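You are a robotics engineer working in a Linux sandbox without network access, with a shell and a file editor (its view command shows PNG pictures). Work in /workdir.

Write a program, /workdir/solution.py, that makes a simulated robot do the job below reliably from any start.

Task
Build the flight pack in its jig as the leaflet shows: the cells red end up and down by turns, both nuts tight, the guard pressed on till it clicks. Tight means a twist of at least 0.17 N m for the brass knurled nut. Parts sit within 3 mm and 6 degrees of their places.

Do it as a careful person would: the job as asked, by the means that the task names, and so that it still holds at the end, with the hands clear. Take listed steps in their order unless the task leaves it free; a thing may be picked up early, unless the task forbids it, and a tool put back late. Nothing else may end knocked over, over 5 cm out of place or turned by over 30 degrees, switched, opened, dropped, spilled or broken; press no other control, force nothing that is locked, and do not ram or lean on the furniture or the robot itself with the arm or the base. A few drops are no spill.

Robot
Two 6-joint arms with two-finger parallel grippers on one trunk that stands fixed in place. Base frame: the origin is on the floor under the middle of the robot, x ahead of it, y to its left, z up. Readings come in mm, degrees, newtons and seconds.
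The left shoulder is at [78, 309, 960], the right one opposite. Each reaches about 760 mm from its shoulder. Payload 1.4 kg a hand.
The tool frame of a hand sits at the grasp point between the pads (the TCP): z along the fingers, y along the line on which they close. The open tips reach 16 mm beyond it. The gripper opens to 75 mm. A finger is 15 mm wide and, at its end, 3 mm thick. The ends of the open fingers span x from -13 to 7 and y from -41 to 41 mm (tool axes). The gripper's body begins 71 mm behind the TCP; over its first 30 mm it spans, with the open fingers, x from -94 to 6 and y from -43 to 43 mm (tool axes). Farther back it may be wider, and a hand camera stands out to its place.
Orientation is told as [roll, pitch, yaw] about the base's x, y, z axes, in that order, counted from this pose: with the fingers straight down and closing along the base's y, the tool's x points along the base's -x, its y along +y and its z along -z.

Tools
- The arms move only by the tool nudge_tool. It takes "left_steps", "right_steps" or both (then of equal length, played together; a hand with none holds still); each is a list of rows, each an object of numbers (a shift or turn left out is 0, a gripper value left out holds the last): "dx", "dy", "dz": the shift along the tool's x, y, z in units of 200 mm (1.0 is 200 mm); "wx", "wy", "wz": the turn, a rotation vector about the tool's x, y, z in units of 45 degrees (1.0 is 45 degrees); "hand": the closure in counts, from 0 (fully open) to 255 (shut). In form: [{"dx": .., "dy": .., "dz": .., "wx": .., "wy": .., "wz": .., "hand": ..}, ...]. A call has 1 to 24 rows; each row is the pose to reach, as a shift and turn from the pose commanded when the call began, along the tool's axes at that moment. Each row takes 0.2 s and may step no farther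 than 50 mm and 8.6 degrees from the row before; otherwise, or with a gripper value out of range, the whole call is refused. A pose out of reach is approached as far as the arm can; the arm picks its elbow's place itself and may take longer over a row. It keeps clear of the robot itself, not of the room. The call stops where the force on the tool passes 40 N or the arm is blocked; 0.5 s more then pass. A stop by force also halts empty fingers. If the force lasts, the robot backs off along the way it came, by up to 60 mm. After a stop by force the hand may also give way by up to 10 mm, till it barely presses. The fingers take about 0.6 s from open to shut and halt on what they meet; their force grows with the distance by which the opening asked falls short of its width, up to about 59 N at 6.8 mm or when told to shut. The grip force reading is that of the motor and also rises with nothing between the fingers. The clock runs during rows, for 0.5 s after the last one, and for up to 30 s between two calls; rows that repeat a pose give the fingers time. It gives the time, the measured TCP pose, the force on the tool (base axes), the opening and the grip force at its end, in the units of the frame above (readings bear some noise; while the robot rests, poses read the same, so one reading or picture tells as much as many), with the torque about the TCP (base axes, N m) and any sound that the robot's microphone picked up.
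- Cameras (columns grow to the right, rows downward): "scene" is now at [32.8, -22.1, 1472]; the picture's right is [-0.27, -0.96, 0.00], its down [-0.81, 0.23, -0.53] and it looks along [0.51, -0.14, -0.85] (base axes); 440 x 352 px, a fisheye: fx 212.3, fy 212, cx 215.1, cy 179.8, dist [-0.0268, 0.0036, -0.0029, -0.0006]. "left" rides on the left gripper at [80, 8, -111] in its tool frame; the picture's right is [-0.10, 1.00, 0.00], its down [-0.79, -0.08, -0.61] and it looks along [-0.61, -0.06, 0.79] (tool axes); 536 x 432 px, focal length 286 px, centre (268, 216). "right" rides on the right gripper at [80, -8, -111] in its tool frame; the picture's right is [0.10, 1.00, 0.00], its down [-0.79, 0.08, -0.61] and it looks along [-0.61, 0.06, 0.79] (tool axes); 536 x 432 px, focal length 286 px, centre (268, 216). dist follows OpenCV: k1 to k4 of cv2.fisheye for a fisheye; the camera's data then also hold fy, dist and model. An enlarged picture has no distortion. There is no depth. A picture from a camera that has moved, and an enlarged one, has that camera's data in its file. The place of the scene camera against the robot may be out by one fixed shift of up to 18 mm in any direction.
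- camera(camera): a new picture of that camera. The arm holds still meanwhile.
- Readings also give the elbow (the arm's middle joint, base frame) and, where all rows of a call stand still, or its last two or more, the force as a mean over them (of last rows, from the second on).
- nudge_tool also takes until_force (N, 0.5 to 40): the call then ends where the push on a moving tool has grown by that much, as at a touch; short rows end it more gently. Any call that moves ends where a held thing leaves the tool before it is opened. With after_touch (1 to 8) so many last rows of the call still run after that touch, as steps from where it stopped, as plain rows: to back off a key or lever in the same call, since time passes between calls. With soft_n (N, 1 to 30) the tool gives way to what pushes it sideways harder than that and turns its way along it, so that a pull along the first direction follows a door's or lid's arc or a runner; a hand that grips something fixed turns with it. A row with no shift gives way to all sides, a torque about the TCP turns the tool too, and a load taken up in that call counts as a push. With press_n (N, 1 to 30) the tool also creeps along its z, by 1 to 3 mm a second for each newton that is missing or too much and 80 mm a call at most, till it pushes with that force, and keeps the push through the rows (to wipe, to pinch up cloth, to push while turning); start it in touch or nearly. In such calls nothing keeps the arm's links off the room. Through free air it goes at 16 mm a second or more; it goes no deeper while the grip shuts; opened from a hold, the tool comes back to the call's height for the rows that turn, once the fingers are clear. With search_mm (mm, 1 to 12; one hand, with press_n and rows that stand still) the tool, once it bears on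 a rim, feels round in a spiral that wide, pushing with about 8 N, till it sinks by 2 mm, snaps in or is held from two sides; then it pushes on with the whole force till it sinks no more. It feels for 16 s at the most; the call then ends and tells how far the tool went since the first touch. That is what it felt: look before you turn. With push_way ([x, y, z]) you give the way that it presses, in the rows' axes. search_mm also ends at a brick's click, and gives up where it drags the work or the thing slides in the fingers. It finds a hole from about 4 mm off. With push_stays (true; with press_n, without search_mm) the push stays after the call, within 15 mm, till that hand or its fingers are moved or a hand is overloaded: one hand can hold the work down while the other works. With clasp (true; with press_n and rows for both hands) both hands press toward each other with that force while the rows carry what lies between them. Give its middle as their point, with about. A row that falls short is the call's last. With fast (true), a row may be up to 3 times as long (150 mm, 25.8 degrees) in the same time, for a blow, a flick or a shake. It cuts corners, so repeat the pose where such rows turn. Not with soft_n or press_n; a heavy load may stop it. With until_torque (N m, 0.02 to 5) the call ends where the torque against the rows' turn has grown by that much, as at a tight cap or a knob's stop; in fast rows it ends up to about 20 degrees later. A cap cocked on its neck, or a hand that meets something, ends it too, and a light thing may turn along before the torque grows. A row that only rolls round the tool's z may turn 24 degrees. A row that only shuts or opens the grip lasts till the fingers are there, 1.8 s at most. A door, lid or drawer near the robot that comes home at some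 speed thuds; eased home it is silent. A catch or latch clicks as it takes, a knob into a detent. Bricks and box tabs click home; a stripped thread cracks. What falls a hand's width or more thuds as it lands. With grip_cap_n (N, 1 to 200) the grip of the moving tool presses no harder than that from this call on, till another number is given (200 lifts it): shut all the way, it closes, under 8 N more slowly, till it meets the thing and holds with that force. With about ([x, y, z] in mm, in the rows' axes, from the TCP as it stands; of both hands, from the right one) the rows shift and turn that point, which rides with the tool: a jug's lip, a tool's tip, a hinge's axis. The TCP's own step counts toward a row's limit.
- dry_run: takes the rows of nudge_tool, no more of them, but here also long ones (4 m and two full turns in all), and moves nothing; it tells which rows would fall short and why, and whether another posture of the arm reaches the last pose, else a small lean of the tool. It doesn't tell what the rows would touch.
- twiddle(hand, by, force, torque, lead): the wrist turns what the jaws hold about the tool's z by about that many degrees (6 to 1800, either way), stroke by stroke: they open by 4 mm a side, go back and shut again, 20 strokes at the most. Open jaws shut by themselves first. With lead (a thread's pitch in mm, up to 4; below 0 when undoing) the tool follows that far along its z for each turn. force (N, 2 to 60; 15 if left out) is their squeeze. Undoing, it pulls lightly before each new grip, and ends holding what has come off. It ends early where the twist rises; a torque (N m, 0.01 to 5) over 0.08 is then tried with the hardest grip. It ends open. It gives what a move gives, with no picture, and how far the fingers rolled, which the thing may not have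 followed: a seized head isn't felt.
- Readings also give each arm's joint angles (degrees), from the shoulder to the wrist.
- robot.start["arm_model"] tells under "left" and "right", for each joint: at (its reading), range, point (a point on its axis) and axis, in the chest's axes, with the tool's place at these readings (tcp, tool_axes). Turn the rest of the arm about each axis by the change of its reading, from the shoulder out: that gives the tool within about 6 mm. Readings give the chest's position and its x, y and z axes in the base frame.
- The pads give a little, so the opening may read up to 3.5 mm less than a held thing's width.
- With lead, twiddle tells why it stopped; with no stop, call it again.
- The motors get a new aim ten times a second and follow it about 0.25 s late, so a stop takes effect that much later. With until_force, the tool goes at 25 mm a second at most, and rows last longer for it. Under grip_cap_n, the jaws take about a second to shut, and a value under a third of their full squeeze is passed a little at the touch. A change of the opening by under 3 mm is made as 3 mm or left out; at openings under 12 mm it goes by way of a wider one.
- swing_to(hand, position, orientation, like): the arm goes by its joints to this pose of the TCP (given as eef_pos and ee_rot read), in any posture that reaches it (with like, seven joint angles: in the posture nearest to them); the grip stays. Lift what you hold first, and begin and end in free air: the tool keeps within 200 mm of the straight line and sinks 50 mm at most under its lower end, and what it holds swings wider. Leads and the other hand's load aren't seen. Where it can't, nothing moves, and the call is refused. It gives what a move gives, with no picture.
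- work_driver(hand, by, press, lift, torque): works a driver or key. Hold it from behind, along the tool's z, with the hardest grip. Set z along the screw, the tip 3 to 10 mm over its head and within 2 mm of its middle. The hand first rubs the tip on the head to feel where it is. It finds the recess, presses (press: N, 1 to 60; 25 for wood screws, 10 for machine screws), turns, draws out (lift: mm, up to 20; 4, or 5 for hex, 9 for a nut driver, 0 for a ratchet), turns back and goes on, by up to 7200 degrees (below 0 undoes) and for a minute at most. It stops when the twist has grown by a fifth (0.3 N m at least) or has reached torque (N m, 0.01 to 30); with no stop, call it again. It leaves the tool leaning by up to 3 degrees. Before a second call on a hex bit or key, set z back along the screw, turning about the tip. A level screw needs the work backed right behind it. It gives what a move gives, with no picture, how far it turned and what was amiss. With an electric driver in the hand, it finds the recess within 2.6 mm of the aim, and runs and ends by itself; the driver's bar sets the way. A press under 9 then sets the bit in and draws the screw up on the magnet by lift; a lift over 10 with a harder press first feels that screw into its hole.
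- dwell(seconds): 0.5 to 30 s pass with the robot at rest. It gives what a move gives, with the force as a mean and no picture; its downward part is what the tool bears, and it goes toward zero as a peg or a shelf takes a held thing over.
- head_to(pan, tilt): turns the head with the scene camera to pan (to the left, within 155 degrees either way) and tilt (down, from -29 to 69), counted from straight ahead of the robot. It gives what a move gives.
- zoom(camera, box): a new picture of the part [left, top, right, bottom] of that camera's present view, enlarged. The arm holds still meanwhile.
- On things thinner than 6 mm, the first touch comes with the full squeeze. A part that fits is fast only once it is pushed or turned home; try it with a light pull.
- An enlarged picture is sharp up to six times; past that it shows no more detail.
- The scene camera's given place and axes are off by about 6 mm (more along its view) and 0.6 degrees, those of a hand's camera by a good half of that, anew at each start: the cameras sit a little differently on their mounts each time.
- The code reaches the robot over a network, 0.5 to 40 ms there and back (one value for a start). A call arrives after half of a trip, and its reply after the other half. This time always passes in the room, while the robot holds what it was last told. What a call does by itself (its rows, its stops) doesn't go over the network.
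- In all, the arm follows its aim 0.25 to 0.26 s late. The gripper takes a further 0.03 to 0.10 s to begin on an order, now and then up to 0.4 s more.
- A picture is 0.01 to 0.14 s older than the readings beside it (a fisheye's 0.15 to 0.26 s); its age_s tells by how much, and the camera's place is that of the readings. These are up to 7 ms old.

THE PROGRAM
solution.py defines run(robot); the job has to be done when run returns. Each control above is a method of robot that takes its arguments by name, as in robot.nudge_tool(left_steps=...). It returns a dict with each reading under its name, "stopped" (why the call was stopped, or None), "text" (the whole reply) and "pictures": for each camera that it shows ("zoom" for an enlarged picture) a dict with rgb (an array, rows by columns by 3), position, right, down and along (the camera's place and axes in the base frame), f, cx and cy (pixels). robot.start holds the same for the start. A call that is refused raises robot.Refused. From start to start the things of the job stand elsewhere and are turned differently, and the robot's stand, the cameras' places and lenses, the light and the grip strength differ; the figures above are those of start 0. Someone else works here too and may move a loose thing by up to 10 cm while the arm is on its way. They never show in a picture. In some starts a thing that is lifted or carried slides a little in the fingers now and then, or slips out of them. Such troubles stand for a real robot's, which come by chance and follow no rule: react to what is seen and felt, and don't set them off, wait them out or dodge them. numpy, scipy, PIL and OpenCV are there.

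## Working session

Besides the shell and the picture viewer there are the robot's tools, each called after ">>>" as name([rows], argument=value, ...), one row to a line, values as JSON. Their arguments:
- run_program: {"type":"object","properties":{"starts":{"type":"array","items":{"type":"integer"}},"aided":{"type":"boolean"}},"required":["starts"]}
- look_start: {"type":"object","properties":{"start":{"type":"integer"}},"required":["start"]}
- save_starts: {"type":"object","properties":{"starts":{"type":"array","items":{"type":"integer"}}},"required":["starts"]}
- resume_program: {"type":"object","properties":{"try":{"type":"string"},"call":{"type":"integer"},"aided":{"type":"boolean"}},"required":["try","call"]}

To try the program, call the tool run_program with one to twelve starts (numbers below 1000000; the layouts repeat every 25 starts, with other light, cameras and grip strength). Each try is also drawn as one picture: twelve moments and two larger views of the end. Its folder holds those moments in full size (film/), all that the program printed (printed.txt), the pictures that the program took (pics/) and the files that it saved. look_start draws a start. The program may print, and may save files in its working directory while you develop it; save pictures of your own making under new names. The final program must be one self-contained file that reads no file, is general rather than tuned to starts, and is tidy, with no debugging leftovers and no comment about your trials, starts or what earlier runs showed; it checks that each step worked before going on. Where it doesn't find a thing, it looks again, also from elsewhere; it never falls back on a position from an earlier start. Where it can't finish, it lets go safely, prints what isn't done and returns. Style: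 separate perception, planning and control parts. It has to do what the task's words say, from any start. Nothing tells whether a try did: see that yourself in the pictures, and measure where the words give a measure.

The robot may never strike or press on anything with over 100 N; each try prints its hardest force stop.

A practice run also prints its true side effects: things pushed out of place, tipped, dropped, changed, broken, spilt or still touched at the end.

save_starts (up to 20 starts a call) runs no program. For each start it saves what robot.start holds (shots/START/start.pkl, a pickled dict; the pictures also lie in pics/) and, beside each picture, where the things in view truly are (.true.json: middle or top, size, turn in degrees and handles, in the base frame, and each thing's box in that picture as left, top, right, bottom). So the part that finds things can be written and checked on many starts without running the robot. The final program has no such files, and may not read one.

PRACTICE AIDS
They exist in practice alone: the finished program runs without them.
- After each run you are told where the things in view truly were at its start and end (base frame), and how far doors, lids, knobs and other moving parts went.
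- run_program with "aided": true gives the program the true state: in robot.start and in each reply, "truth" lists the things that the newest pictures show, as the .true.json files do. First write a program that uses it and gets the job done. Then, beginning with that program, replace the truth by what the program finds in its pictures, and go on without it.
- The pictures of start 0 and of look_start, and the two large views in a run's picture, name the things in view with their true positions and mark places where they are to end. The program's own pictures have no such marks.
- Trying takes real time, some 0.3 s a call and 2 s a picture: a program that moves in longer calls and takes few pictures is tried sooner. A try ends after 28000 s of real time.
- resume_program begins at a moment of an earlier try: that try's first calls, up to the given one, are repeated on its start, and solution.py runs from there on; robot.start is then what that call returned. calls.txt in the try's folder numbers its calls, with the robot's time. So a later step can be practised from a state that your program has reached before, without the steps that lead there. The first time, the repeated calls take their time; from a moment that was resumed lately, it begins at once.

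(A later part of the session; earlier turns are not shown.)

View /tmp/m1.png

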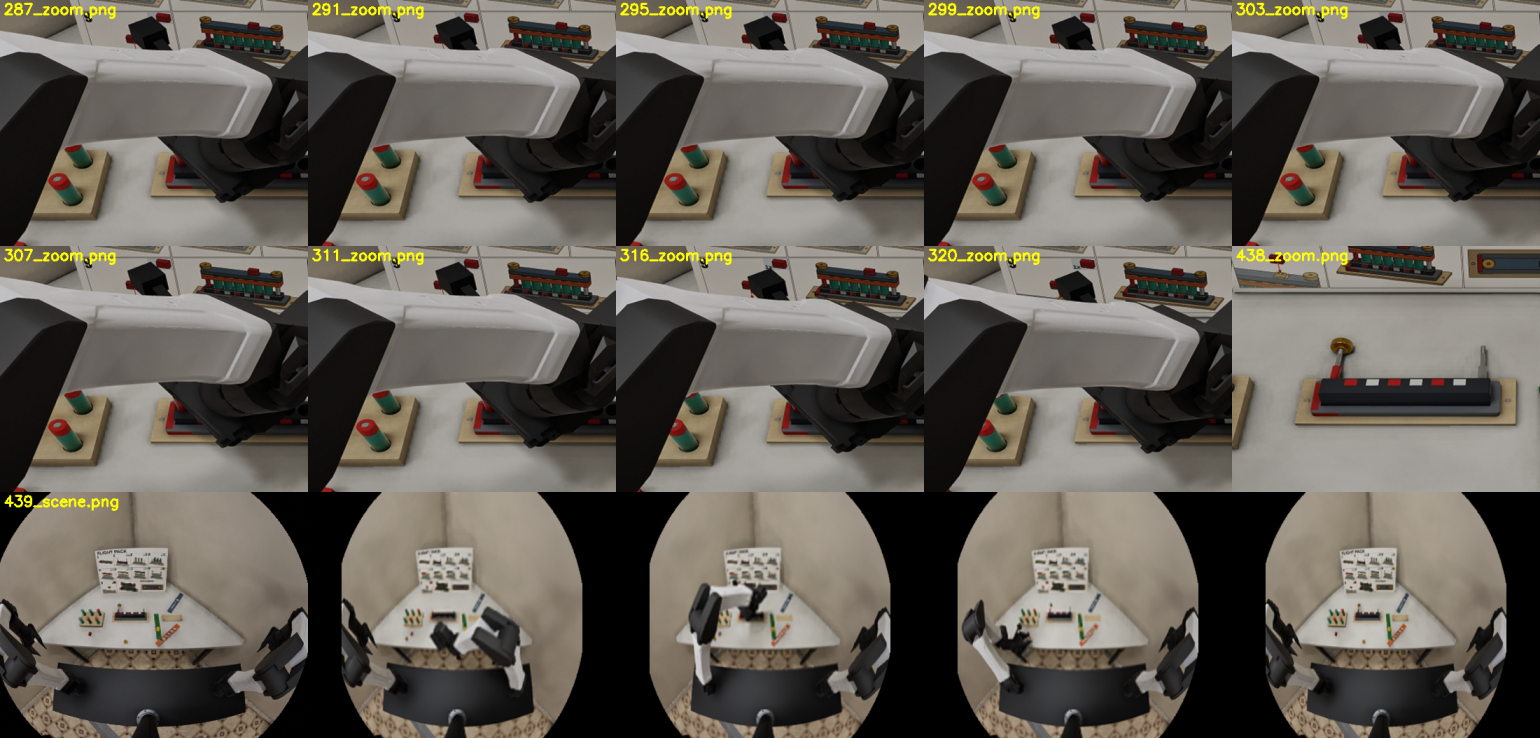

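```bash
cd /workdir; ls; ls src; md5sum solution.py final_keep3.py; wc -l src/*.py solution.py
```

```text
__pycache__
ba.py
build.py
cal1.py
cal2.pkl
cal2.py
dev.py
dump_true.py
ed.py
eng.py
final.py
final_keep.py
final_keep3.py
fing1.py
fing2.py
flip_test.py
harness.py
kin.py
models.py
mont.py
nutlog.py
ortho.py
pics
plot.py
runs
shots
solution.py
src
start0
stiff.py
stub.py
t_dbg.py
t_find.py
t_hull.py
t_id.py
t_id2.py
t_plan.py
t_route.py
t_scene.py
twist_test.py
twist_test2.py
twist_test3.py
twist_test4.py
twist_test5.py
verb
a_base.py
b_shapes.py
c_colours.py
d_parts.py
e_fit.py
f_find.py
g_scene.py
g_track.py
h_kin.py
i_plan.py
k_arm.py
l_hands.py
m_job.py
33454fcd3c2b3d83425145aaa3da8a5e  solution.py
33454fcd3c2b3d83425145aaa3da8a5e  final_keep3.py
   143 src/a_base.py
   200 src/b_shapes.py
    11 src/c_colours.py
   111 src/d_parts.py
   296 src/e_fit.py
   142 src/f_find.py
   329 src/g_scene.py
   139 src/g_track.py
    97 src/h_kin.py
   553 src/i_plan.py
   282 src/k_arm.py
   332 src/l_hands.py
   150 src/m_job.py
  2739 solution.py
  5524 total
```

```bash
cd /workdir; diff -r /tmp/src_ctx12 src | head -300
```

```text
diff -r /tmp/src_ctx12/g_scene.py src/g_scene.py
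76c76
<     """Whether a pose is turned much like a body's own, as far as its shape can tell."""
---
>     """Whether a pose is turned much like a body's own, as far as its outline can tell."""
77a78,79
>     if body.name == 'guard':
>         return abs(turn[0, 0]) > np.cos(25 * DEG)
81a84,113
> def rolled(body, quarters):
>     """The pose of a body that is turned about its x by so many quarter turns, while its middle stays."""
>     axes = body.world[:3, :3] @ rot((quarters * np.pi / 2, 0, 0))
>     return pose(body.centre - axes @ body.shape.centre, axes)
> 
> 
> def rolled_toward(body, way, choices=range(4)):
>     """Of some quarter turns of a body about its x, the pose whose z points most nearly that way."""
>     return max((rolled(body, quarters) for quarters in choices), key=lambda place: place[:3, 2] @ way)
> 
> 
> def hollowness(guard, quarters, view, bodies):
>     """How much darker than its rim the middle of one of the guard's long faces is; NaN where it does not show."""
>     axes, eye = rolled(guard, quarters)[:3, :3], view.camera.world[:3, 3]
>     half = np.abs(axes.T @ guard.world[:3, :3]) @ (guard.shape.high - guard.shape.centre)
>     x, y = np.linspace(-6, 6, 7), np.linspace(-2.5, 2.5, 5)
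>     strips = [box_points(x, y), *(box_points(x, [side * (half[1] - 1)]) for side in (-1, 1)),
>               *(box_points([side * (half[0] - 1)], y) for side in (-1, 1))]
>     light = []
>     for strip in strips:
>         points = guard.centre + np.c_[strip, np.full(len(strip), -half[2])] @ axes.T
>         rays, pixels = unit(points - eye), view.project(points)
>         clear = cast([body for body in bodies if body is not guard], eye, rays)[0] > ((points - eye) * rays).sum(1)
>         shows = clear & view.inside(pixels, 0) & (rays @ axes[:, 2] > 0.2)
>         red = view.sample(pixels[None])[0, shows, 0]
>         light.append(np.log(np.median(red) + DARK) if shows.mean() > 0.5 else np.nan)
>     rims = np.sort(light[1:])
>     return rims[1] - light[0] if np.isfinite(rims[2]) else np.nan
> 
> 
249a282,283
>         for guard in self.loose('guard'):  # its mouth cannot be made out from afar
>             guard.local = rolled_toward(guard, next((old.world[:3, 2] for old in before if old.name == 'guard'), UP))
diff -r /tmp/src_ctx12/g_track.py src/g_track.py
4c4
<     SEEN = 0.3
---
>     SEEN, HOLLOW = 0.3, 0.25
88c88,90
<         self.observe(arm, part, part.outline, lying_spread(FLAT / 2, part.world) if in_rack else spread(3, 3))
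---
>         fit = self.observe(arm, part, part.outline, lying_spread(FLAT / 2, part.world) if in_rack else spread(3, 3))
>         if part.name == 'guard':
>             self.find_mouth(arm, part, fit.views)
91a94,112
> 
>     def find_mouth(self, arm, guard, views):
>         """Takes the face that looks hollow for the guard's mouth, or a hidden one if the supposed mouth is closed."""
>         view = [view for view in views if view.camera is arm.camera][-1]
>         depths = np.array([hollowness(guard, k, view, self.scene.bodies + arm.bodies) for k in range(4)])
>         if (depths[1:] > np.fmax(depths[0], self.HOLLOW)).any():
>             guard.local = rolled(guard, np.nanargmax(depths))
>         elif depths[0] < self.HOLLOW / 2:
>             guard.local = rolled_toward(guard, UP, np.flatnonzero(np.isnan(depths)))
>         else:
>             return
>         raise Surprise('the guard lies another way round than it seemed')
> 
>     @staticmethod
>     def rule_out_mouth(arm):
>         """The underside of the held guard has proved closed, so its mouth is on the side away from the camera."""
>         guard = arm.held
>         place = rolled_toward(guard, arm.camera.world[:3, 3] - guard.centre, (1, 3))
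>         guard.local = inverse(arm.tool.world) @ place
diff -r /tmp/src_ctx12/i_plan.py src/i_plan.py
94,96c94,96
<     nut=Grasps(([(0, 0, 9.5, 0), (0, 0, 11, 0.2)], {0: 22.6}, ANY_LEAN)),
<     guard=Grasps(([(0, 0, 9, 0), (0, 0, 11, 0.2)], {0: 13.2, 90: 20.8, 180: 13.2, 270: 20.8}, ANY_LEAN)))
< STOP_RESTS = dict(RESTS, nut=[UPRIGHT, SIDEWAYS], guard=[UPRIGHT, SIDEWAYS, ENDWAYS])
---
>     nut=Grasps(([(0, 0, 9.5, 0), (0, 0, 11, 0.2), (0, 0, 3.2, 3)], {0: 22.6}, ANY_LEAN)),
>     guard=Grasps(([(0, 0, 9, 0), (0, 0, 11, 0.2), (0, 0, 4, 2)], {0: 13.2, 90: 20.8, 180: 13.2, 270: 20.8}, ANY_LEAN),
>                  (box_points([0], (-3.4, 3.4), (4, 10.1), [2]), {90: 20.8, 270: 20.8}, ANY_LEAN)))
221c221
<     rests, stops = [UPRIGHT] if part.name == 'shell' and part.world[2, 2] > 0.7 else STOP_RESTS[part.name], []
---
>     rests, stops = [UPRIGHT] if part.name == 'shell' and part.world[2, 2] > 0.7 else RESTS[part.name], []
diff -r /tmp/src_ctx12/l_hands.py src/l_hands.py
243a244,245
>         if seat.slot is GUARD_SLOT:
>             self.tracker.rule_out_mouth(arm)
```

```bash
cd /workdir; cat /tmp/pol.py; cat src/g_track.py; sed -n 195,300p src/i_plan.py
```

```text
import glob,json,cv2,sys,numpy as np
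sys.path.insert(0,'/workdir')
from mont import mont
def cam(f): return json.load(open(f[:-4]+'.json'))
def ray(c,u,v):
    return np.array(c['along'])+np.array(c['right'])*(u-c['cx'])/c['f']+np.array(c['down'])*(v-c['cy'])/c['f']
def proj(c,p):
    d=p-np.array(c['position']); z=d@c['along']
    return np.c_[c['cx']+c['f']*(d@c['right'])/z, c['cy']+c['f']*(d@c['down'])/z], z
out=[]
for d in sorted(glob.glob('runs/046_*')):
    fs=sorted(glob.glob(d+'/pics/*.png'),key=lambda f:int(f.split('/')[-1].split('_')[0]))
    c=cam(fs[-1]); r=ray(c,220,235); p=np.array(c['position'])+r*(800-c['position'][2])/r[2]
    # scene zooms only: count of green/orange in the pack's box
    rows=[]
    for f in fs:
        if 'zoom' not in f: continue
        k=cam(f)
        if k['position'][2]<1400: continue
        box=p+np.array([[dx,dy,dz] for dx in(-20,20) for dy in(-80,80) for dz in(-20,25)])
        uv,_=proj(k,box); im=cv2.imread(f)
        x0,y0=np.floor(uv.min(0)).astype(int); x1,y1=np.ceil(uv.max(0)).astype(int)
        if x0<-30 or y0<-10 or x1>im.shape[1]+30 or y1>im.shape[0]+10: continue
        crop=im[max(y0,0):y1,max(x0,0):x1]
        hsv=cv2.cvtColor(crop,cv2.COLOR_BGR2HSV)
        g=((hsv[...,0]>70)&(hsv[...,0]<95)&(hsv[...,1]>120)).mean()
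        o=((hsv[...,0]>7)&(hsv[...,0]<17)&(hsv[...,1]>200)&(hsv[...,2]>90)).mean()
        rows.append((f,g,o,(x0,y0,x1,y1)))
    first=next(i for i,r in enumerate(rows) if r[2]>0.06 and r[1]>0.02)
    cand=[r for r in rows[:first] if r[2]<0.03]
    best=max(cand[-14:],key=lambda r:r[1])
    print(d,len(rows),rows[first][0].split('/')[-1],best[0].split('/')[-1],round(best[1],3),cand[-1][0].split('/')[-1])
    for r in (best,cand[-1]):
        im=cv2.imread(r[0]); x0,y0,x1,y1=r[3]
        crop=im[max(y0-25,0):y1+25,max(x0-25,0):x1+25]
        crop=cv2.resize(crop,(440,int(440*crop.shape[0]/crop.shape[1])),interpolation=cv2.INTER_CUBIC)[:260]
        cv2.putText(crop,d[14:]+' '+r[0].split('/')[-1][:-4],(3,14),0,0.5,(0,255,255),1)
        out.append(crop)
mont(out,'/tmp/pol.png',4,1.0)
class Tracker:
    """Follows a hand and the part that it works on in new pictures; the things nearby serve as marks."""

    SEEN, HOLLOW = 0.3, 0.25
    SEATED = spread((0.4, 0.4, 0.25), (0.6, 0.3, 0.3))
    RESTING = spread((0.6, 0.6, 0.05), (0.05, 0.05, 0.2))

    def __init__(self, scene):
        self.scene = scene

    def search(self, views, targets, bodies, frame, freedom, reach=0, least=0.4):
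        """Fits one frame from several first guesses, till nearly all edges are found; keeps the best fit."""
        start, best = frame.local, (least, None, frame.local)
        for guess in [np.zeros(6), *np.random.default_rng(2).normal(size=(15, 6)) * freedom]:
            frame.local = start
            fit = Fit(views, targets, bodies, {frame: freedom})
            fit.move(guess)
            (fit.coarse(reach) if reach else fit).refine(16, 10, 6, 3, 2)
            shares, counts = np.array([fit.support(body) for body in targets]).T
            best = max(best, (shares @ counts / max(counts.sum(), 100), fit, frame.local), key=lambda find: find[0])
            if best[0] > 0.8:
                break
        _, fit, frame.local = best
        if fit is None:
            raise Trouble('a hand camera does not show what it should')
        return fit

    def place_camera(self, arm):
        """Finds how the hand camera sits on its mount, from the open fingers."""
        wide = arm.wide_view()
        tips = apply(arm.tool.world, box_points((-20, 8), (-50, 50), (-15, 18)))
        ends = [body for body in arm.fingers if body.shape.high[2] > -20]
        views = [wide, *arm.close_views(wide, tips)]
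        return self.search(views, ends, arm.bodies, arm.camera, spread((2.5, 2.5, 5), 0.3))

    def place_hand(self, arm):
        """Finds a hand's pose from all the things that its camera shows; the arm forgets what contradicts that."""
        things, expected = self.scene.bodies, arm.tool.local
        fit = self.search([arm.wide_view()], things, things + arm.bodies, arm.tool, spread(13, 2.2), 60, 0.55)
        if (np.abs(twist_between(expected, arm.tool.local)) > 4 * arm.tool_spread()).any():
            arm.forget()
        arm.learn(fit.covariance(arm.tool))
        return fit

    def is_seen(self, fit, body, least_count=25, expected=0):
        """Whether a body's edges were found, unless few show; the head's view is left out, as the arm may hide it."""
        share, count = fit.support(body, [view for view in fit.views if view.camera is not self.scene.camera] or None)
        return share * count > self.SEEN * max(count, expected) or max(count, expected) < least_count

    def observe(self, arm, part, focus, freedom, head=True):
        """Fits the hand, the part and the marks to new pictures of the focus points."""
        middle, bodies = focus.mean(0), self.scene.bodies + arm.bodies
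        marks = [body for body in self.scene.bodies
                 if body is not part and np.linalg.norm(body.outline - middle, axis=1).min() < 170]
        free = {body: lying_spread(self.RESTING, body.world) if body.home is None else self.SEATED for body in marks}
        free.update({arm.tool: arm.tool_spread() * 1.5, part: freedom})
        views = [arm.wide_view()] + ([self.scene.view(focus)] if head else [])
        before = {frame: frame.local for frame in free}
        expected = 0.6 * Edges(views[0], [part], bodies).weight.sum()
        fit = Fit(views, [part, *marks], bodies, free).refine(12, 7, 3)
        views += arm.close_views(views[0], focus)
        fit.refine(5, 3, 2)
        suspects = [part, arm.tool]
        while not self.is_seen(fit, part, expected=expected):
            for frame, local in before.items():
                frame.local = local
            if not suspects:
                raise Trouble(f'the {part.name} is not where it should be')
            if suspects.pop(0) is part:
                Fit(views, [part], bodies, {part: freedom * 6}).coarse(25).refine(16, 10, 6)
            else:
                with suppress(Trouble):
                    self.search(views[:1], [part, *marks], bodies, arm.tool, spread(6, 1.5), 25, 0.55)
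            fit = Fit(views, [part, *marks], bodies, free).refine(7, 5, 3, 2)
        arm.learn(fit.covariance(arm.tool))
        self.scene.stale |= not all(self.is_seen(fit, body, 60) for body in marks if body.parent is None)
        return fit

    def in_rack(self, part):
        return part.name == 'cell' and part.lies_on(self.scene.rack)

    def locate(self, arm, part):
        """The first look from above at a loose part, which also tells how it lies and whether on something."""
        before, in_rack = part.outline, self.in_rack(part)
        if not in_rack and part.name in ('cell', 'cover', 'nut', 'guard'):
            wide = arm.wide_view()
            self.scene.review(part, [wide, *arm.close_views(wide, part.outline)], arm.bodies)
        fit = self.observe(arm, part, part.outline, lying_spread(FLAT / 2, part.world) if in_rack else spread(3, 3))
        if part.name == 'guard':
            self.find_mouth(arm, part, fit.views)
        if not in_rack and not is_propped(part, 4):
            part.local = grounded(part)
        self.check_still(part, before, 16)

    def find_mouth(self, arm, guard, views):
        """Takes the face that looks hollow for the guard's mouth, or a hidden one if the supposed mouth is closed."""
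        view = [view for view in views if view.camera is arm.camera][-1]
        depths = np.array([hollowness(guard, k, view, self.scene.bodies + arm.bodies) for k in range(4)])
        if (depths[1:] > np.fmax(depths[0], self.HOLLOW)).any():
            guard.local = rolled(guard, np.nanargmax(depths))
        elif depths[0] < self.HOLLOW / 2:
            guard.local = rolled_toward(guard, UP, np.flatnonzero(np.isnan(depths)))
        else:
            return
        raise Surprise('the guard lies another way round than it seemed')

    @staticmethod
    def rule_out_mouth(arm):
        """The underside of the held guard has proved closed, so its mouth is on the side away from the camera."""
        guard = arm.held
        place = rolled_toward(guard, arm.camera.world[:3, 3] - guard.centre, (1, 3))
        guard.local = inverse(arm.tool.world) @ place

    def follow(self, arm, part):
        """A later look at a loose part."""
        before, flat = part.outline, self.in_rack(part) or not is_propped(part)
        freedom = lying_spread(FLAT / 5, part.world) if flat else spread(1, 1)
        self.observe(arm, part, part.outline, freedom, head=not flat)
        self.check_still(part, before, 7)

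    @staticmethod
    def check_still(part, outline, limit):
        if np.linalg.norm(part.outline - outline, axis=1).max() > limit:
            raise Trouble(f'the {part.name} has moved')

    def look_for(self, arm, name):
        """Searches a hand camera's view for the parts of a kind that are missing."""
        chart = Map(self.place_hand(arm).views)
        chart.explain(self.scene.bodies + arm.bodies)
        while self.scene.lacks(name) and self.scene.find(name, chart, hiding=arm.bodies):
            pass

    def misplaced(self):
        """The parts of the pack that the head does not see where they were put."""
        pack = [body for body in self.scene.bodies if body.home is not None]
        view = self.scene.view(np.vstack([body.outline for body in pack]))
        fit = Fit([view], pack, self.scene.bodies, {body: self.SEATED * 3 for body in pack}).refine(8, 5, 3, 2)
        return [body for body in pack if not self.is_seen(fit, body, 30)
                or (np.abs(twist_between(body.home, body.local)) > spread(3, 6)).any()]
def plan_transfer(arms, source, target, extra=0.0, limit=np.inf):
    """The cheapest way to move a part between two stops with one grasp, or None; extra costs go by arm and grasp."""
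    own = GRASPS[source.name].costs + np.array([[0.25 * arm.parked] for arm in arms]) + extra
    bounds = own + source.least_costs(arms) + target.least_costs(arms)
    best = None
    for side, grasp in zip(*np.unravel_index(np.argsort(bounds, axis=None), bounds.shape)):
        if bounds[side, grasp] >= limit:
            break
        cost = own[side, grasp] + source.best_spin(arms[side], grasp)[0]
        if cost < limit:
            cost += target.best_spin(arms[side], grasp)[0]
        if cost < limit:
            best, limit = Transfer(arms[side], grasp, cost, source, target), cost
    return best


def clear_rise(scene, part):
    """How far a part has to be lifted to come free of what is round it."""
    others = Surroundings(scene, [part])
    return next((rise for rise in np.arange(LIFT, 90, 10)
                 if others.part(part.shape, shifted(part.world, UP * (rise - 8))) > 0.5), 90)


def table_stops(scene, part, count, random):
    """Free places on the table where a part could be put down, with room for the fingers round it."""
    around, jig = Surroundings(scene, [part]), shifted(scene.jig.world, (18, 0, 0))
    rests, stops = [UPRIGHT] if part.name == 'shell' and part.world[2, 2] > 0.7 else RESTS[part.name], []
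    for _ in range(40 * count):
        x, y, yaw = random.uniform((scene.front, -520, 0), (620, 520, 2 * np.pi))
        place = flat_pose(x, y, TABLE_Z, yaw) @ resting(part.name, rests[len(stops) % len(rests)])
        corners = apply(place, part.shape.corners)
        off_jig = (np.abs(apply(inverse(jig), corners)[:, :2]) - (130, 78)).max(1).min() > 0
        if corners[:, 0].min() > scene.front + 20 and off_jig and around.part(part.shape, place) > 24:
            stops.append(Stop(part.name, place, LIFT, around))
            if len(stops) == count:
                break
    return stops


def plan_by_way_of(arms, source, stops, goal, extra=0.0, limit=np.inf):
    """The first transfer of the cheapest way to a goal with one to three stops on the table, or None."""
    own = GRASPS[source.name].costs + REGRASP_COST
    there = np.array([stop.least_costs(arms) for stop in stops], np.float32)
    holding = goal.full_costs(arms)
    for _ in range(3):
        onward = (there + own + holding).min((1, 2))
        holding = np.minimum(holding, (there + onward[:, None, None]).min(0))
    onward = np.minimum(onward, 50)
    bounds = (there + source.full_costs(arms) + extra).min((1, 2)) + onward
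    best = None
    for k in np.argsort(bounds)[:30]:
        if bounds[k] >= limit:
            break
        plan = plan_transfer(arms, source, stops[k], extra, limit - onward[k])
        check = plan and plan_transfer(arms, stops[k], goal)
        if plan:
            plan.cost += check.cost + REGRASP_COST if check else onward[k] + 1
            if plan.cost < limit:
                best, limit = plan, plan.cost
    return best


class Pull:
    """Shut fingertips go down behind one end of a flat bar and swing that end round toward the arm."""

    TIP_HEIGHT, START_GAP = 1.5, 11.0

    def __init__(self, arm, part, contact, angle, axes):
        self.arm, self.part, self.contact, self.angle, self.axes = arm, part, np.array(contact), angle, axes
        self.cost, self.slot = np.inf, None

    def places(self):
        """Friction makes the bar turn about a point beyond its middle."""
        x, y = self.contact
        pivot = pose((x - np.sign(x) * np.hypot(x, self.part.shape.high[0]), 0, 0))
        angles = -np.sign(x * y) * np.arange(0, self.angle + 0.01, 3 * DEG)
        return np.array([self.part.world @ pivot @ flat_pose(0, 0, 0, angle) @ inverse(pivot) for angle in angles])

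    def tools(self):
        """Tool poses from a start clear of the bar; the finger's front edge bears on the bar's far top edge."""
        edge = np.r_[self.contact, self.part.shape.high[2]]
        start = apply(self.part.world, edge + (0, np.sign(edge[1]) * self.START_GAP, 0))
        points = np.array([start, *(apply(place, edge) for place in self.places())])
        way = self.axes[:, 2]
        corners = points + way * (TABLE_Z + self.TIP_HEIGHT - points[:, 2:]) / way[2]
        return np.array([pose(corner - self.axes @ TIP_CORNERS[0], self.axes) for corner in corners])


def plan_pull(arms, part, scene, goal):
    """The pull that leaves a bar where it is easiest to go on with it, or None."""
    around, with_part = Surroundings(scene, [part]), Surroundings(scene)
    holding, options = goal.full_costs(arms), []
    for x, y, angle in box_points((-70, -52, 52, 70), (-13.5, 13.5), np.array([30, 45, 60, 75]) * DEG):
        places = Pull(None, part, (x, y), angle, None).places()
        onward = 0
        for place in places[[-3, -1]]:
            there = Stop(part.name, place, LIFT, around).least_costs(arms) + GRASPS[part.name].costs
            onward = max(onward, min((there + holding).min(), there.min() + REGRASP_COST + 4))
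        crowding = max(0, 6 - min(around.part(part.shape, place) for place in places[2::2]))
        at_edge = apply(places[-1], part.shape.corners)[:, 0].min() < scene.front + 30
        for arm, turn, lean in box_points(arms, (-20, 0, 20), range(20, 51, 5)) if not at_edge else []:
            way = apply(part.world, (x, y, 0)) - arm.kin.base
            axes = rot(UP * (np.arctan2(way[1], way[0]) + turn * DEG)) @ rot((0, -lean * DEG, 0)) @ FINGERS_DOWN
            pull = Pull(arm, part, (x, y), angle, axes)
            if np.isfinite(onward):
                reach = reach_costs(arm, pull.tools()[[0, -1]], LIFT, around).max()
```

```bash
cd /workdir; cat src/l_hands.py src/m_job.py
```

```text
class Seat(Frame):
    """One of the like-looking poses in which a part fills a slot, and how far the part is from it."""

    def __init__(self, part, base, place, slot):
        super().__init__(inverse(base.world) @ place, base)
        self.part, self.slot, self.entry = part, slot, slot.entry
        self.foot = UP * (0 if place[2, 2] > -0.5 else part.shape.high[2])
        lever, upright = part.shape.high[0], 1 / (2.5 * DEG)
        turning = lever / slot.play if SYMMETRY[part.name] else 0
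        self.weights = np.array([1 / slot.play, 1 / slot.play, 0, upright, max(lever / 3, upright), turning])

    def miss(self, place):
        """Shift and turn of the part from its seat, along the base's axes."""
        goal, axes = self.world, self.parent.world[:3, :3]
        return np.r_[(apply(place, self.foot) - apply(goal, self.foot)) @ axes,
                     rotvec(place[:3, :3] @ goal[:3, :3].T) @ axes]

    @property
    def height(self):
        return self.miss(self.part.world)[2]

    def is_within(self, height, turn_deg):
        """Whether the part is over its seat and that low; the higher end of a long one counts too."""
        miss = self.miss(self.part.world)
        level = miss[2] + max(0, abs(miss[4]) * self.part.shape.high[0] - 1.5)
        return np.hypot(*miss[:2]) < 2.5 and level < height and np.linalg.norm(miss[3:]) < turn_deg * DEG

    @property
    def engaged(self):
        return self.is_within(self.entry - 2.5, 12)

    @property
    def focus(self):
        corners = self.part.shape.corners * (1, 1, 0) + self.foot
        return np.vstack([apply(self.world, corners * (1.2, 1.5, 1)) + UP * (self.entry + z) for z in (-10, 25)])

    def tool_at(self, height):
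        return shifted(self.world, UP * height) @ inverse(self.part.local)

    def landing(self, arm):
        """The weighted miss with which the part would come down if the shoulder alone turned, and its slopes."""
        miss, slopes = arm.slopes(lambda tool: self.miss(tool @ self.part.local))
        miss[2] -= self.entry
        arc = slopes[:, 1] / slopes[2, 1]
        return self.weights * (miss - arc * miss[2]), self.weights[:, None] * (slopes - np.outer(arc, slopes[2]))


class Hands:
    """The moves that the assembly steps are made of."""

    def __init__(self, robot, scene):
        self.scene, self.tracker = scene, Tracker(scene)
        self.arms = [Arm(robot, side) for side in ('left', 'right')]
        self.random, self.unfinished_strokes = np.random.default_rng(1), []

    # Free flight

    def park(self, arm):
        if not arm.parked:
            arm.travel(Router(arm, self.scene).plan(arm.park_posture))
            arm.parked = True

    def fly(self, arm, tool, opening=None):
        for other in self.arms:
            if other is not arm:
                self.park(other)
        posture = arm.posture_for(tool)
        miss = displacement(arm.true_tool(posture), tool)
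        if arm.kin.solve(arm.kin.forward(posture))[1] < 0 or np.abs(miss).max() > 3:
            raise Trouble(f'the {arm.side} arm cannot reach there')
        arm.travel(Router(arm, self.scene, opening).plan(posture), opening)

    def look_out(self, arm, bearing):
        """Holds a hand high over the table, turned that far from the jig."""
        way = self.scene.jig.centre - arm.kin.base
        axes = rot(UP * (np.arctan2(way[1], way[0]) + bearing))
        spot = arm.kin.base * (1, 1, 0) + axes @ (390, 0, TABLE_Z + 190)
        self.fly(arm, pose(spot, axes @ rot((0, -10 * DEG, 0)) @ FINGERS_DOWN), FULL_OPENING)

    def calibrate(self, arm, bearing):
        self.look_out(arm, bearing)
        self.tracker.place_camera(arm)
        self.tracker.place_hand(arm)

    def look_round(self, name):
        for arm, bearing in box_points(self.arms, np.array([0, -30, 30]) * DEG):
            if self.scene.lacks(name):
                with suppress(Trouble):
                    self.look_out(arm, bearing)
                    self.tracker.look_for(arm, name)

    def steer(self, arm, tool, tolerance=1.5):
        """Brings the tool to a true pose nearby, as well as the readings can tell."""
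        arm.anchor()
        if np.linalg.norm(arm.tool.world[:3, 3] - tool[:3, 3]) > 4:
            arm.follow(arm.line(tool))
        weights = 1 / spread(tolerance, tolerance * 1.2)
        for _ in range(4):
            miss, slopes = arm.slopes(lambda at: weights * displacement(tool, at))
            if np.linalg.norm(miss) < 1:
                break
            arm.trim(arm.best_trim(miss, slopes))

    # Taking and leaving

    def approach(self, arm, part, hold, rise, opening):
        """Comes down to a tool pose in the frame of a loose part, looking on the way."""
        self.fly(arm, shifted(part.world @ hold, UP * rise), opening)
        self.tracker.locate(arm, part)
        for height in (12, 0, 0):
            goal = shifted(part.world @ hold, UP * height)
            if np.linalg.norm(arm.tool.world[:3, 3] - goal[:3, 3]) > 1.8:
                self.steer(arm, goal)
                self.tracker.follow(arm, part)

    def grasp(self, plan):
        arm, part = plan.arm, plan.part
        self.approach(arm, part, plan.hold, plan.source.rise, plan.take_opening)
        arm.grip(0)
        if not -3.8 < arm.opening - plan.width < 2.5:
            raise Trouble(f'the {part.name} was missed')
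        self.scene.stale |= is_propped(part) and not self.tracker.in_rack(part) and not part.lies_on(self.scene.jig)
        part.attach(arm.tool)
        arm.held = part

    def lift(self, arm, rise):
        arm.rise(rise)
        self.tracker.observe(arm, arm.held, arm.held.outline, spread(2.5, 3), head=False)

    def release(self, arm, opening):
        arm.relax()
        arm.held.attach(None)
        arm.held = None
        arm.grip(opening)
        arm.rise(LIFT)

    def put_down(self, arm, place, opening):
        part = arm.held
        seat = Seat(part, Frame(np.eye(4)), place, ON_TABLE)
        self.fly(arm, seat.tool_at(LIFT))
        for height in (14, 6):
            with suppress(Trouble):
                self.tracker.observe(arm, part, part.outline, spread(1.5, 2))
            self.steer(arm, seat.tool_at(height), 2)
        self.swing(arm, seat, -4)
        self.release(arm, opening)
        part.local = grounded(part)
        self.tracker.locate(arm, part)

    def pull(self, plan):
        arm, part = plan.arm, plan.part
        self.approach(arm, part, inverse(part.world) @ plan.tools()[0], LIFT, 0)
        self.scene.stale = True
        arm.follow([arm.posture_for(tool) for tool in plan.tools()[1:]], rest=False)
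        part.local = plan.places()[-1]
        arm.rise(LIFT)

    def back_off(self, arm):
        """Puts down what a hand still holds, or else opens it and draws it up; then parks it."""
        if arm.parked:
            return
        arm.wait(1)
        part = arm.held
        if part is not None and arm.opening > 5:
            arm.rise(clear_rise(self.scene, part))
            with suppress(Trouble):
                self.tracker.observe(arm, part, part.outline, spread(3, 6))
            self.put_down(arm, *plan_put_down(arm, self.scene, self.random))
        else:
            if part is not None:
                part.attach(None)
                part.local, arm.held = grounded(part), None
            if arm.shut and arm.opening > 3:
                arm.relax()
                arm.grip(arm.opening + 12)
            if arm.tool.world[2, 3] < TABLE_Z + 130:
                arm.rise(LIFT)
        self.park(arm)

    # Fitting parts

    def watch(self, arm, seat):
        self.tracker.observe(arm, seat.part, seat.focus, spread(1, 1))

    def bring(self, arm, seat):
        """Carries the part to its seat and holds it just over it."""
        rise = seat.slot.rise
        self.fly(arm, seat.tool_at(rise))
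        self.tracker.observe(arm, seat.part, np.vstack([seat.focus, seat.part.outline]), spread(1.5, 2))
        if Surroundings(self.scene, [seat.part]).gripper(seat.tool_at(0), arm.opening) < -2.2:
            raise Trouble(f'the {seat.part.name} sits badly in the fingers')
        if rise > seat.entry + 25:
            self.steer(arm, seat.tool_at(rise - 4), 2)
            if not any(self.lower(arm, seat, seat.entry + 16) or seat.height < rise - 20 for _ in range(2)):
                raise Trouble(f'the {seat.part.name} is caught above its seat')
        arm.follow(arm.line(seat.tool_at(seat.entry + 7), 4))

    def align(self, arm, seat, hover=6.5, tries=10):
        """Looks and trims the joints till the part would land in its seat."""
        for count in range(tries):
            self.watch(arm, seat)
            miss, slopes = seat.landing(arm)
            height, rise = arm.slopes(lambda tool: seat.miss(tool @ seat.part.local)[2:3] - seat.entry - hover)
            if np.linalg.norm(miss) < 0.55 * (1 + count / tries):
                return
            arm.trim(arm.best_trim(np.r_[miss, height / 7], np.vstack([slopes, rise / 7])))

    def swing(self, arm, seat, height):
        """Lowers the part with the shoulder alone, so that friction keeps the other joints as they are."""
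        miss, rise = arm.slopes(lambda tool: seat.miss(tool @ seat.part.local)[2:3] - height)
        change = -arm.SHOULDER * miss[0] / rise[0, 1]
        count = int(abs(miss[0]) / 2.5) + 1
        arm.send([arm.q + arm.lead(np.sign(change)) + change * min(1, k / count) for k in range(count + 3)])

    def lower(self, arm, seat, height, stage=14.0):
        """Takes the part straight down in short stages; tells whether it got there."""
        while seat.height > height + 4:
            start = seat.height
            aim = start - (start - height) / np.ceil((start - height) / stage)
            arm.follow(arm.line(seat.tool_at(aim), 5), rest=False)
            if seat.height > (start + aim) / 2 + 1:
                return False
        return True

    def rock(self, arm):
        """Circles with the wrist while the arm keeps pressing."""
        base = arm.kin.exact(arm.command)
        angles = np.arange(1, 13) * np.pi / 3
        circle = np.c_[np.zeros((12, 3)), np.cos(angles), np.sin(angles), np.sin(angles / 2)] * 1.8 * DEG
        arm.send([*(base + circle), base])

    def engage(self, arm, seat):
        """Sets the part into the mouth of its seat."""
        for _ in range(6):
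            self.align(arm, seat)
            self.swing(arm, seat, seat.entry - 6)
            self.watch(arm, seat)
            if not seat.engaged:
                self.rock(arm)
                self.watch(arm, seat)
            if seat.engaged:
                return
            arm.follow(arm.line(seat.tool_at(seat.entry + 8)))
        if seat.slot is GUARD_SLOT:
            self.tracker.rule_out_mouth(arm)
        raise Trouble(f'the {seat.part.name} does not enter its seat')

    def slide_home(self, arm, seat):
        """Slides an engaged part down to its seat, rocking it where it catches; tells whether it got there."""
        for count in range(5):
            if self.lower(arm, seat, 0):
                arm.follow(arm.line(seat.tool_at(-3 - count), 3), rest=False)
                self.watch(arm, seat)
                if seat.height < 1.0 + 0.2 * count:
                    return True
            self.rock(arm)
        return False

    def press_till_click(self, arm, seat):
        """Pushes ever harder; the robot may take the push for a block and end it."""
        for force in (12, 19, 25, None):
            if not arm.clicks:
                try:
                    arm.push(seat.part.centre, force) if force else arm.press(28)
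                except Slip:
                    raise
                except Trouble:
                    arm.wait(0.5)

    # Nuts

    def watch_nut(self, stroke):
        nut = stroke.nut
        focus = np.vstack([nut.outline + shift for shift in box_points((-4, 4), (-8, 8), (-6, 18))])
        self.tracker.observe(stroke.arm, nut, focus, spread((0.1, 0.1, 0.5), 0.1))
        nut.home = shifted(nut.home, UP * (nut.local[2, 3] - nut.home[2, 3]))

    def grip_nut(self, stroke, squeeze):
        for count in range(3):
            self.steer(stroke.arm, stroke.tool(0, count), 3)
            stroke.arm.grip(0, squeeze)
            if abs(stroke.arm.opening - 21) < 2.2:
                return
            stroke.arm.grip(stroke.OPENING)
            stroke.arm.rise(8)
            self.watch_nut(stroke)
        raise Trouble('the nut is not between the fingers')

    def wind(self, stroke, effort, watch):
        """Gives a nut one stroke and comes back open; tells how far the hand turned and what stopped it."""
        arm, nut, stop = stroke.arm, stroke.nut, None
        self.grip_nut(stroke, effort.squeeze)
        try:
            arm.follow(stroke.way_forward(effort), rest=False, until_torque=effort.twist)
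        except (Slip, Stall) as trouble:
            stop = trouble
        turned = max(stroke.turned(), 0)
        nut.local = nut.home = shifted(nut.home, -UP * THREAD_PITCH * turned / (2 * np.pi))
        if watch:
            self.watch_nut(stroke)
        arm.grip(stroke.OPENING)
        arm.travel(stroke.way_back(turned))
        return turned, stop

    def screw(self, nut, gap=-np.inf):
        """Turns a nut down till it is that near the cover, or else till it is tight; tells how far it turned.

        Once it bears, the strokes are slow and firm. It is tight when the twist has ended two strokes running, the
        second of them before the fingers have passed much more than one facet of its rim.
        """
        stroke = plan_stroke(self.arms, nut, Surroundings(self.scene, [nut]), self.unfinished_strokes)
        self.unfinished_strokes.append(stroke)
        self.fly(stroke.arm, stroke.tool(0, 22), stroke.OPENING)
        self.watch_nut(stroke)
        self.steer(stroke.arm, stroke.tool(0), 2.2)
        self.watch_nut(stroke)
        total, stops = 0.0, []
        for count in range(int(11 * 2 * np.pi / stroke.span)):
            height = nut.home[2, 3] - COVER_TOP
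            if height < gap or len(stops) >= 4 or len(stops) >= 2 and isinstance(stops[-1], Stall):
                break
            turned, stop = self.wind(stroke, TIGHTEN if stops or height < 0 else RUN_DOWN, watch=count % 3 == 1)
            total += turned
            stops = [] if stop is None else [*stops, stop] if turned < 45 * DEG else [stop]
        else:
            raise Trouble('the nut does not go down its thread')
        stroke.arm.rise(22)
        self.watch_nut(stroke)
        if nut.home[2, 3] > COVER_TOP + max(gap, 0) + 1.5:
            raise Trouble('the nut has stopped above the cover')
        self.unfinished_strokes.remove(stroke)
        return total
class Job:
    """The steps of the leaflet, each repeated till it is seen to have worked."""

    TRIES = 16

    def __init__(self, robot):
        self.robot = robot
        self.scene = Scene(robot)
        self.hands = Hands(robot, self.scene)
        self.planner = Planner(self.scene, self.hands.arms)
        self.filled, self.placings, self.tight = {}, dict.fromkeys(SLOTS, 0), False

    def prepare(self):
        """Clears the head's view, finds the things, and finds out where the hands and their cameras truly are."""
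        for arm in self.hands.arms:
            arm.travel([np.r_[arm.q[0], arm.park_posture[1:]], arm.park_posture])
            arm.parked = True
        self.first_of([partial(self.scene.survey, pan, tilt) for pan, tilt in ((0, 58), (12, 50), (-12, 64))])
        self.calibrate()

    def calibrate(self):
        for arm in self.hands.arms:
            self.first_of([partial(self.hands.calibrate, arm, bearing * DEG) for bearing in (0, 15, -15)])

    @staticmethod
    def first_of(ways):
        for way in ways[:-1]:
            with suppress(Trouble):
                return way()
        return ways[-1]()

    def regroup(self, slot):
        """Takes the hands out of the way and finds the loose parts anew."""
        for arm in self.hands.arms:
            self.hands.back_off(arm)
        if self.filled and self.filled[SHELL_SLOT] in self.hands.tracker.misplaced():
            raise Trouble('the shell has left the jig')
        wanted = None if slot in self.filled else slot
        self.scene.take_stock(self.scene.overview(), wanted)
        if wanted:
            self.hands.look_round(slot.name)

    def insist(self, slot, step):
        """Repeats a step on a slot till it gives a result; it regroups after troubles and calibrates if they last."""
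        troubles = 0
        for _ in range(self.TRIES):
            try:
                if self.scene.stale:
                    self.regroup(slot)
                if troubles % 4 == 2:
                    self.calibrate()
                result, troubles = step(slot), 0
                if result is not None:
                    return result
            except (Trouble, self.robot.Refused) as trouble:
                print(f'{slot.name}: {trouble}')
                troubles += 1
                self.scene.stale |= not isinstance(trouble, Surprise)
        raise Trouble(f'the {slot.name} could not be finished')

    def seated_part(self, slot):
        """The loose part that fills a slot, if any; from then on it belongs to the pack."""
        base, height = self.scene.base_for(slot), np.clip(1.4 + 0.4 * self.placings[slot], 1.8, 3)
        for part in self.scene.loose(slot.name):
            for place in base.world @ slot.local @ spins(slot.name, 180):
                seat = Seat(part, base, place, slot)
                if slot is GUARD_SLOT:
                    home = seat.engaged and any(arm.clicks for arm in self.hands.arms)
                else:
                    home = seat.is_within(height, 8 if slot in NUT_SLOTS else 4)
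                if home and slot in NUT_SLOTS and seat.height < -0.6 * THREAD_LENGTH:
                    part.local = seat.world @ pose(-UP * THREAD_LENGTH) @ resting('nut', OVER)
                    raise Surprise('the nut has slid past the thread, so it is upside down')
                if home:
                    part.attach(base)
                    part.local = part.home = seat.local
                    self.filled[slot] = part
                    return part
        return None

    def transfer(self, plan):
        arm, hands = plan.arm, self.hands
        seat = plan.slot and Seat(plan.part, self.scene.base_for(plan.slot), plan.place, plan.slot)
        hands.grasp(plan)
        if not seat:
            hands.lift(arm, plan.source.rise)
            return hands.put_down(arm, plan.place, plan.leave_opening)
        if not seat.engaged:
            hands.lift(arm, plan.source.rise)
            hands.bring(arm, seat)
            hands.engage(arm, seat)
        if plan.slot is GUARD_SLOT:
            hands.press_till_click(arm, seat)
        elif not hands.slide_home(arm, seat):
            self.scene.stale = True
        hands.release(arm, plan.leave_opening)
        self.placings[plan.slot] += 1
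        return hands.watch(arm, seat)

    def fill(self, slot):
        """One move toward filling a slot; gives the part once it is there."""
        if not self.seated_part(slot):
            plan = self.planner.next_move(slot)
            try:
                self.hands.pull(plan) if isinstance(plan, Pull) else self.transfer(plan)
            except Trouble:
                self.planner.distrust(plan)
                raise
        return self.filled.get(slot) or self.seated_part(slot)

    def fit_nuts(self):
        """A nut that bears on the cover alone would tip it, so both are run down near it, then tightened by turns."""
        for slot, gap in zip(NUT_SLOTS, (1.4, 0.4)):
            self.insist(slot, self.fill)
            self.insist(slot, lambda slot: self.hands.screw(self.filled[slot], gap))
        for count, slot in enumerate(NUT_SLOTS * 3):
            turned = self.insist(slot, lambda slot: self.hands.screw(self.filled[slot]))
            if count >= 2 and turned < 90 * DEG:
                break
        self.tight = True

    def build(self):
        self.prepare()
        for slot in (SHELL_SLOT, *CELL_SLOTS, *PLATE_SLOTS):
            self.insist(slot, self.fill)
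        self.fit_nuts()
        for arm in self.hands.arms:
            arm.clicks = 0
        self.insist(GUARD_SLOT, self.fill)

    def finish(self):
        """Takes the hands clear and prints what is not done."""
        for arm in self.hands.arms if self.scene.leaflet else []:
            for _ in range(3):
                with suppress(Trouble, self.robot.Refused):
                    self.hands.back_off(arm)
        missing = [f'{slot.name} not fitted' for slot in SLOTS if slot not in self.filled]
        missing += [] if self.tight else ['nuts not tight']
        if self.filled:
            missing += [f'{part.name} out of place' for part in self.hands.tracker.misplaced()]
        print('Not done: ' + ', '.join(missing) if missing else 'The flight pack is built.')


def run(robot):
    job = Job(robot)
    try:
        job.build()
    except Exception as trouble:  # whatever ends the job, the hands must still let go and withdraw
        print(f'Stopped: {trouble}')
    job.finish()
```

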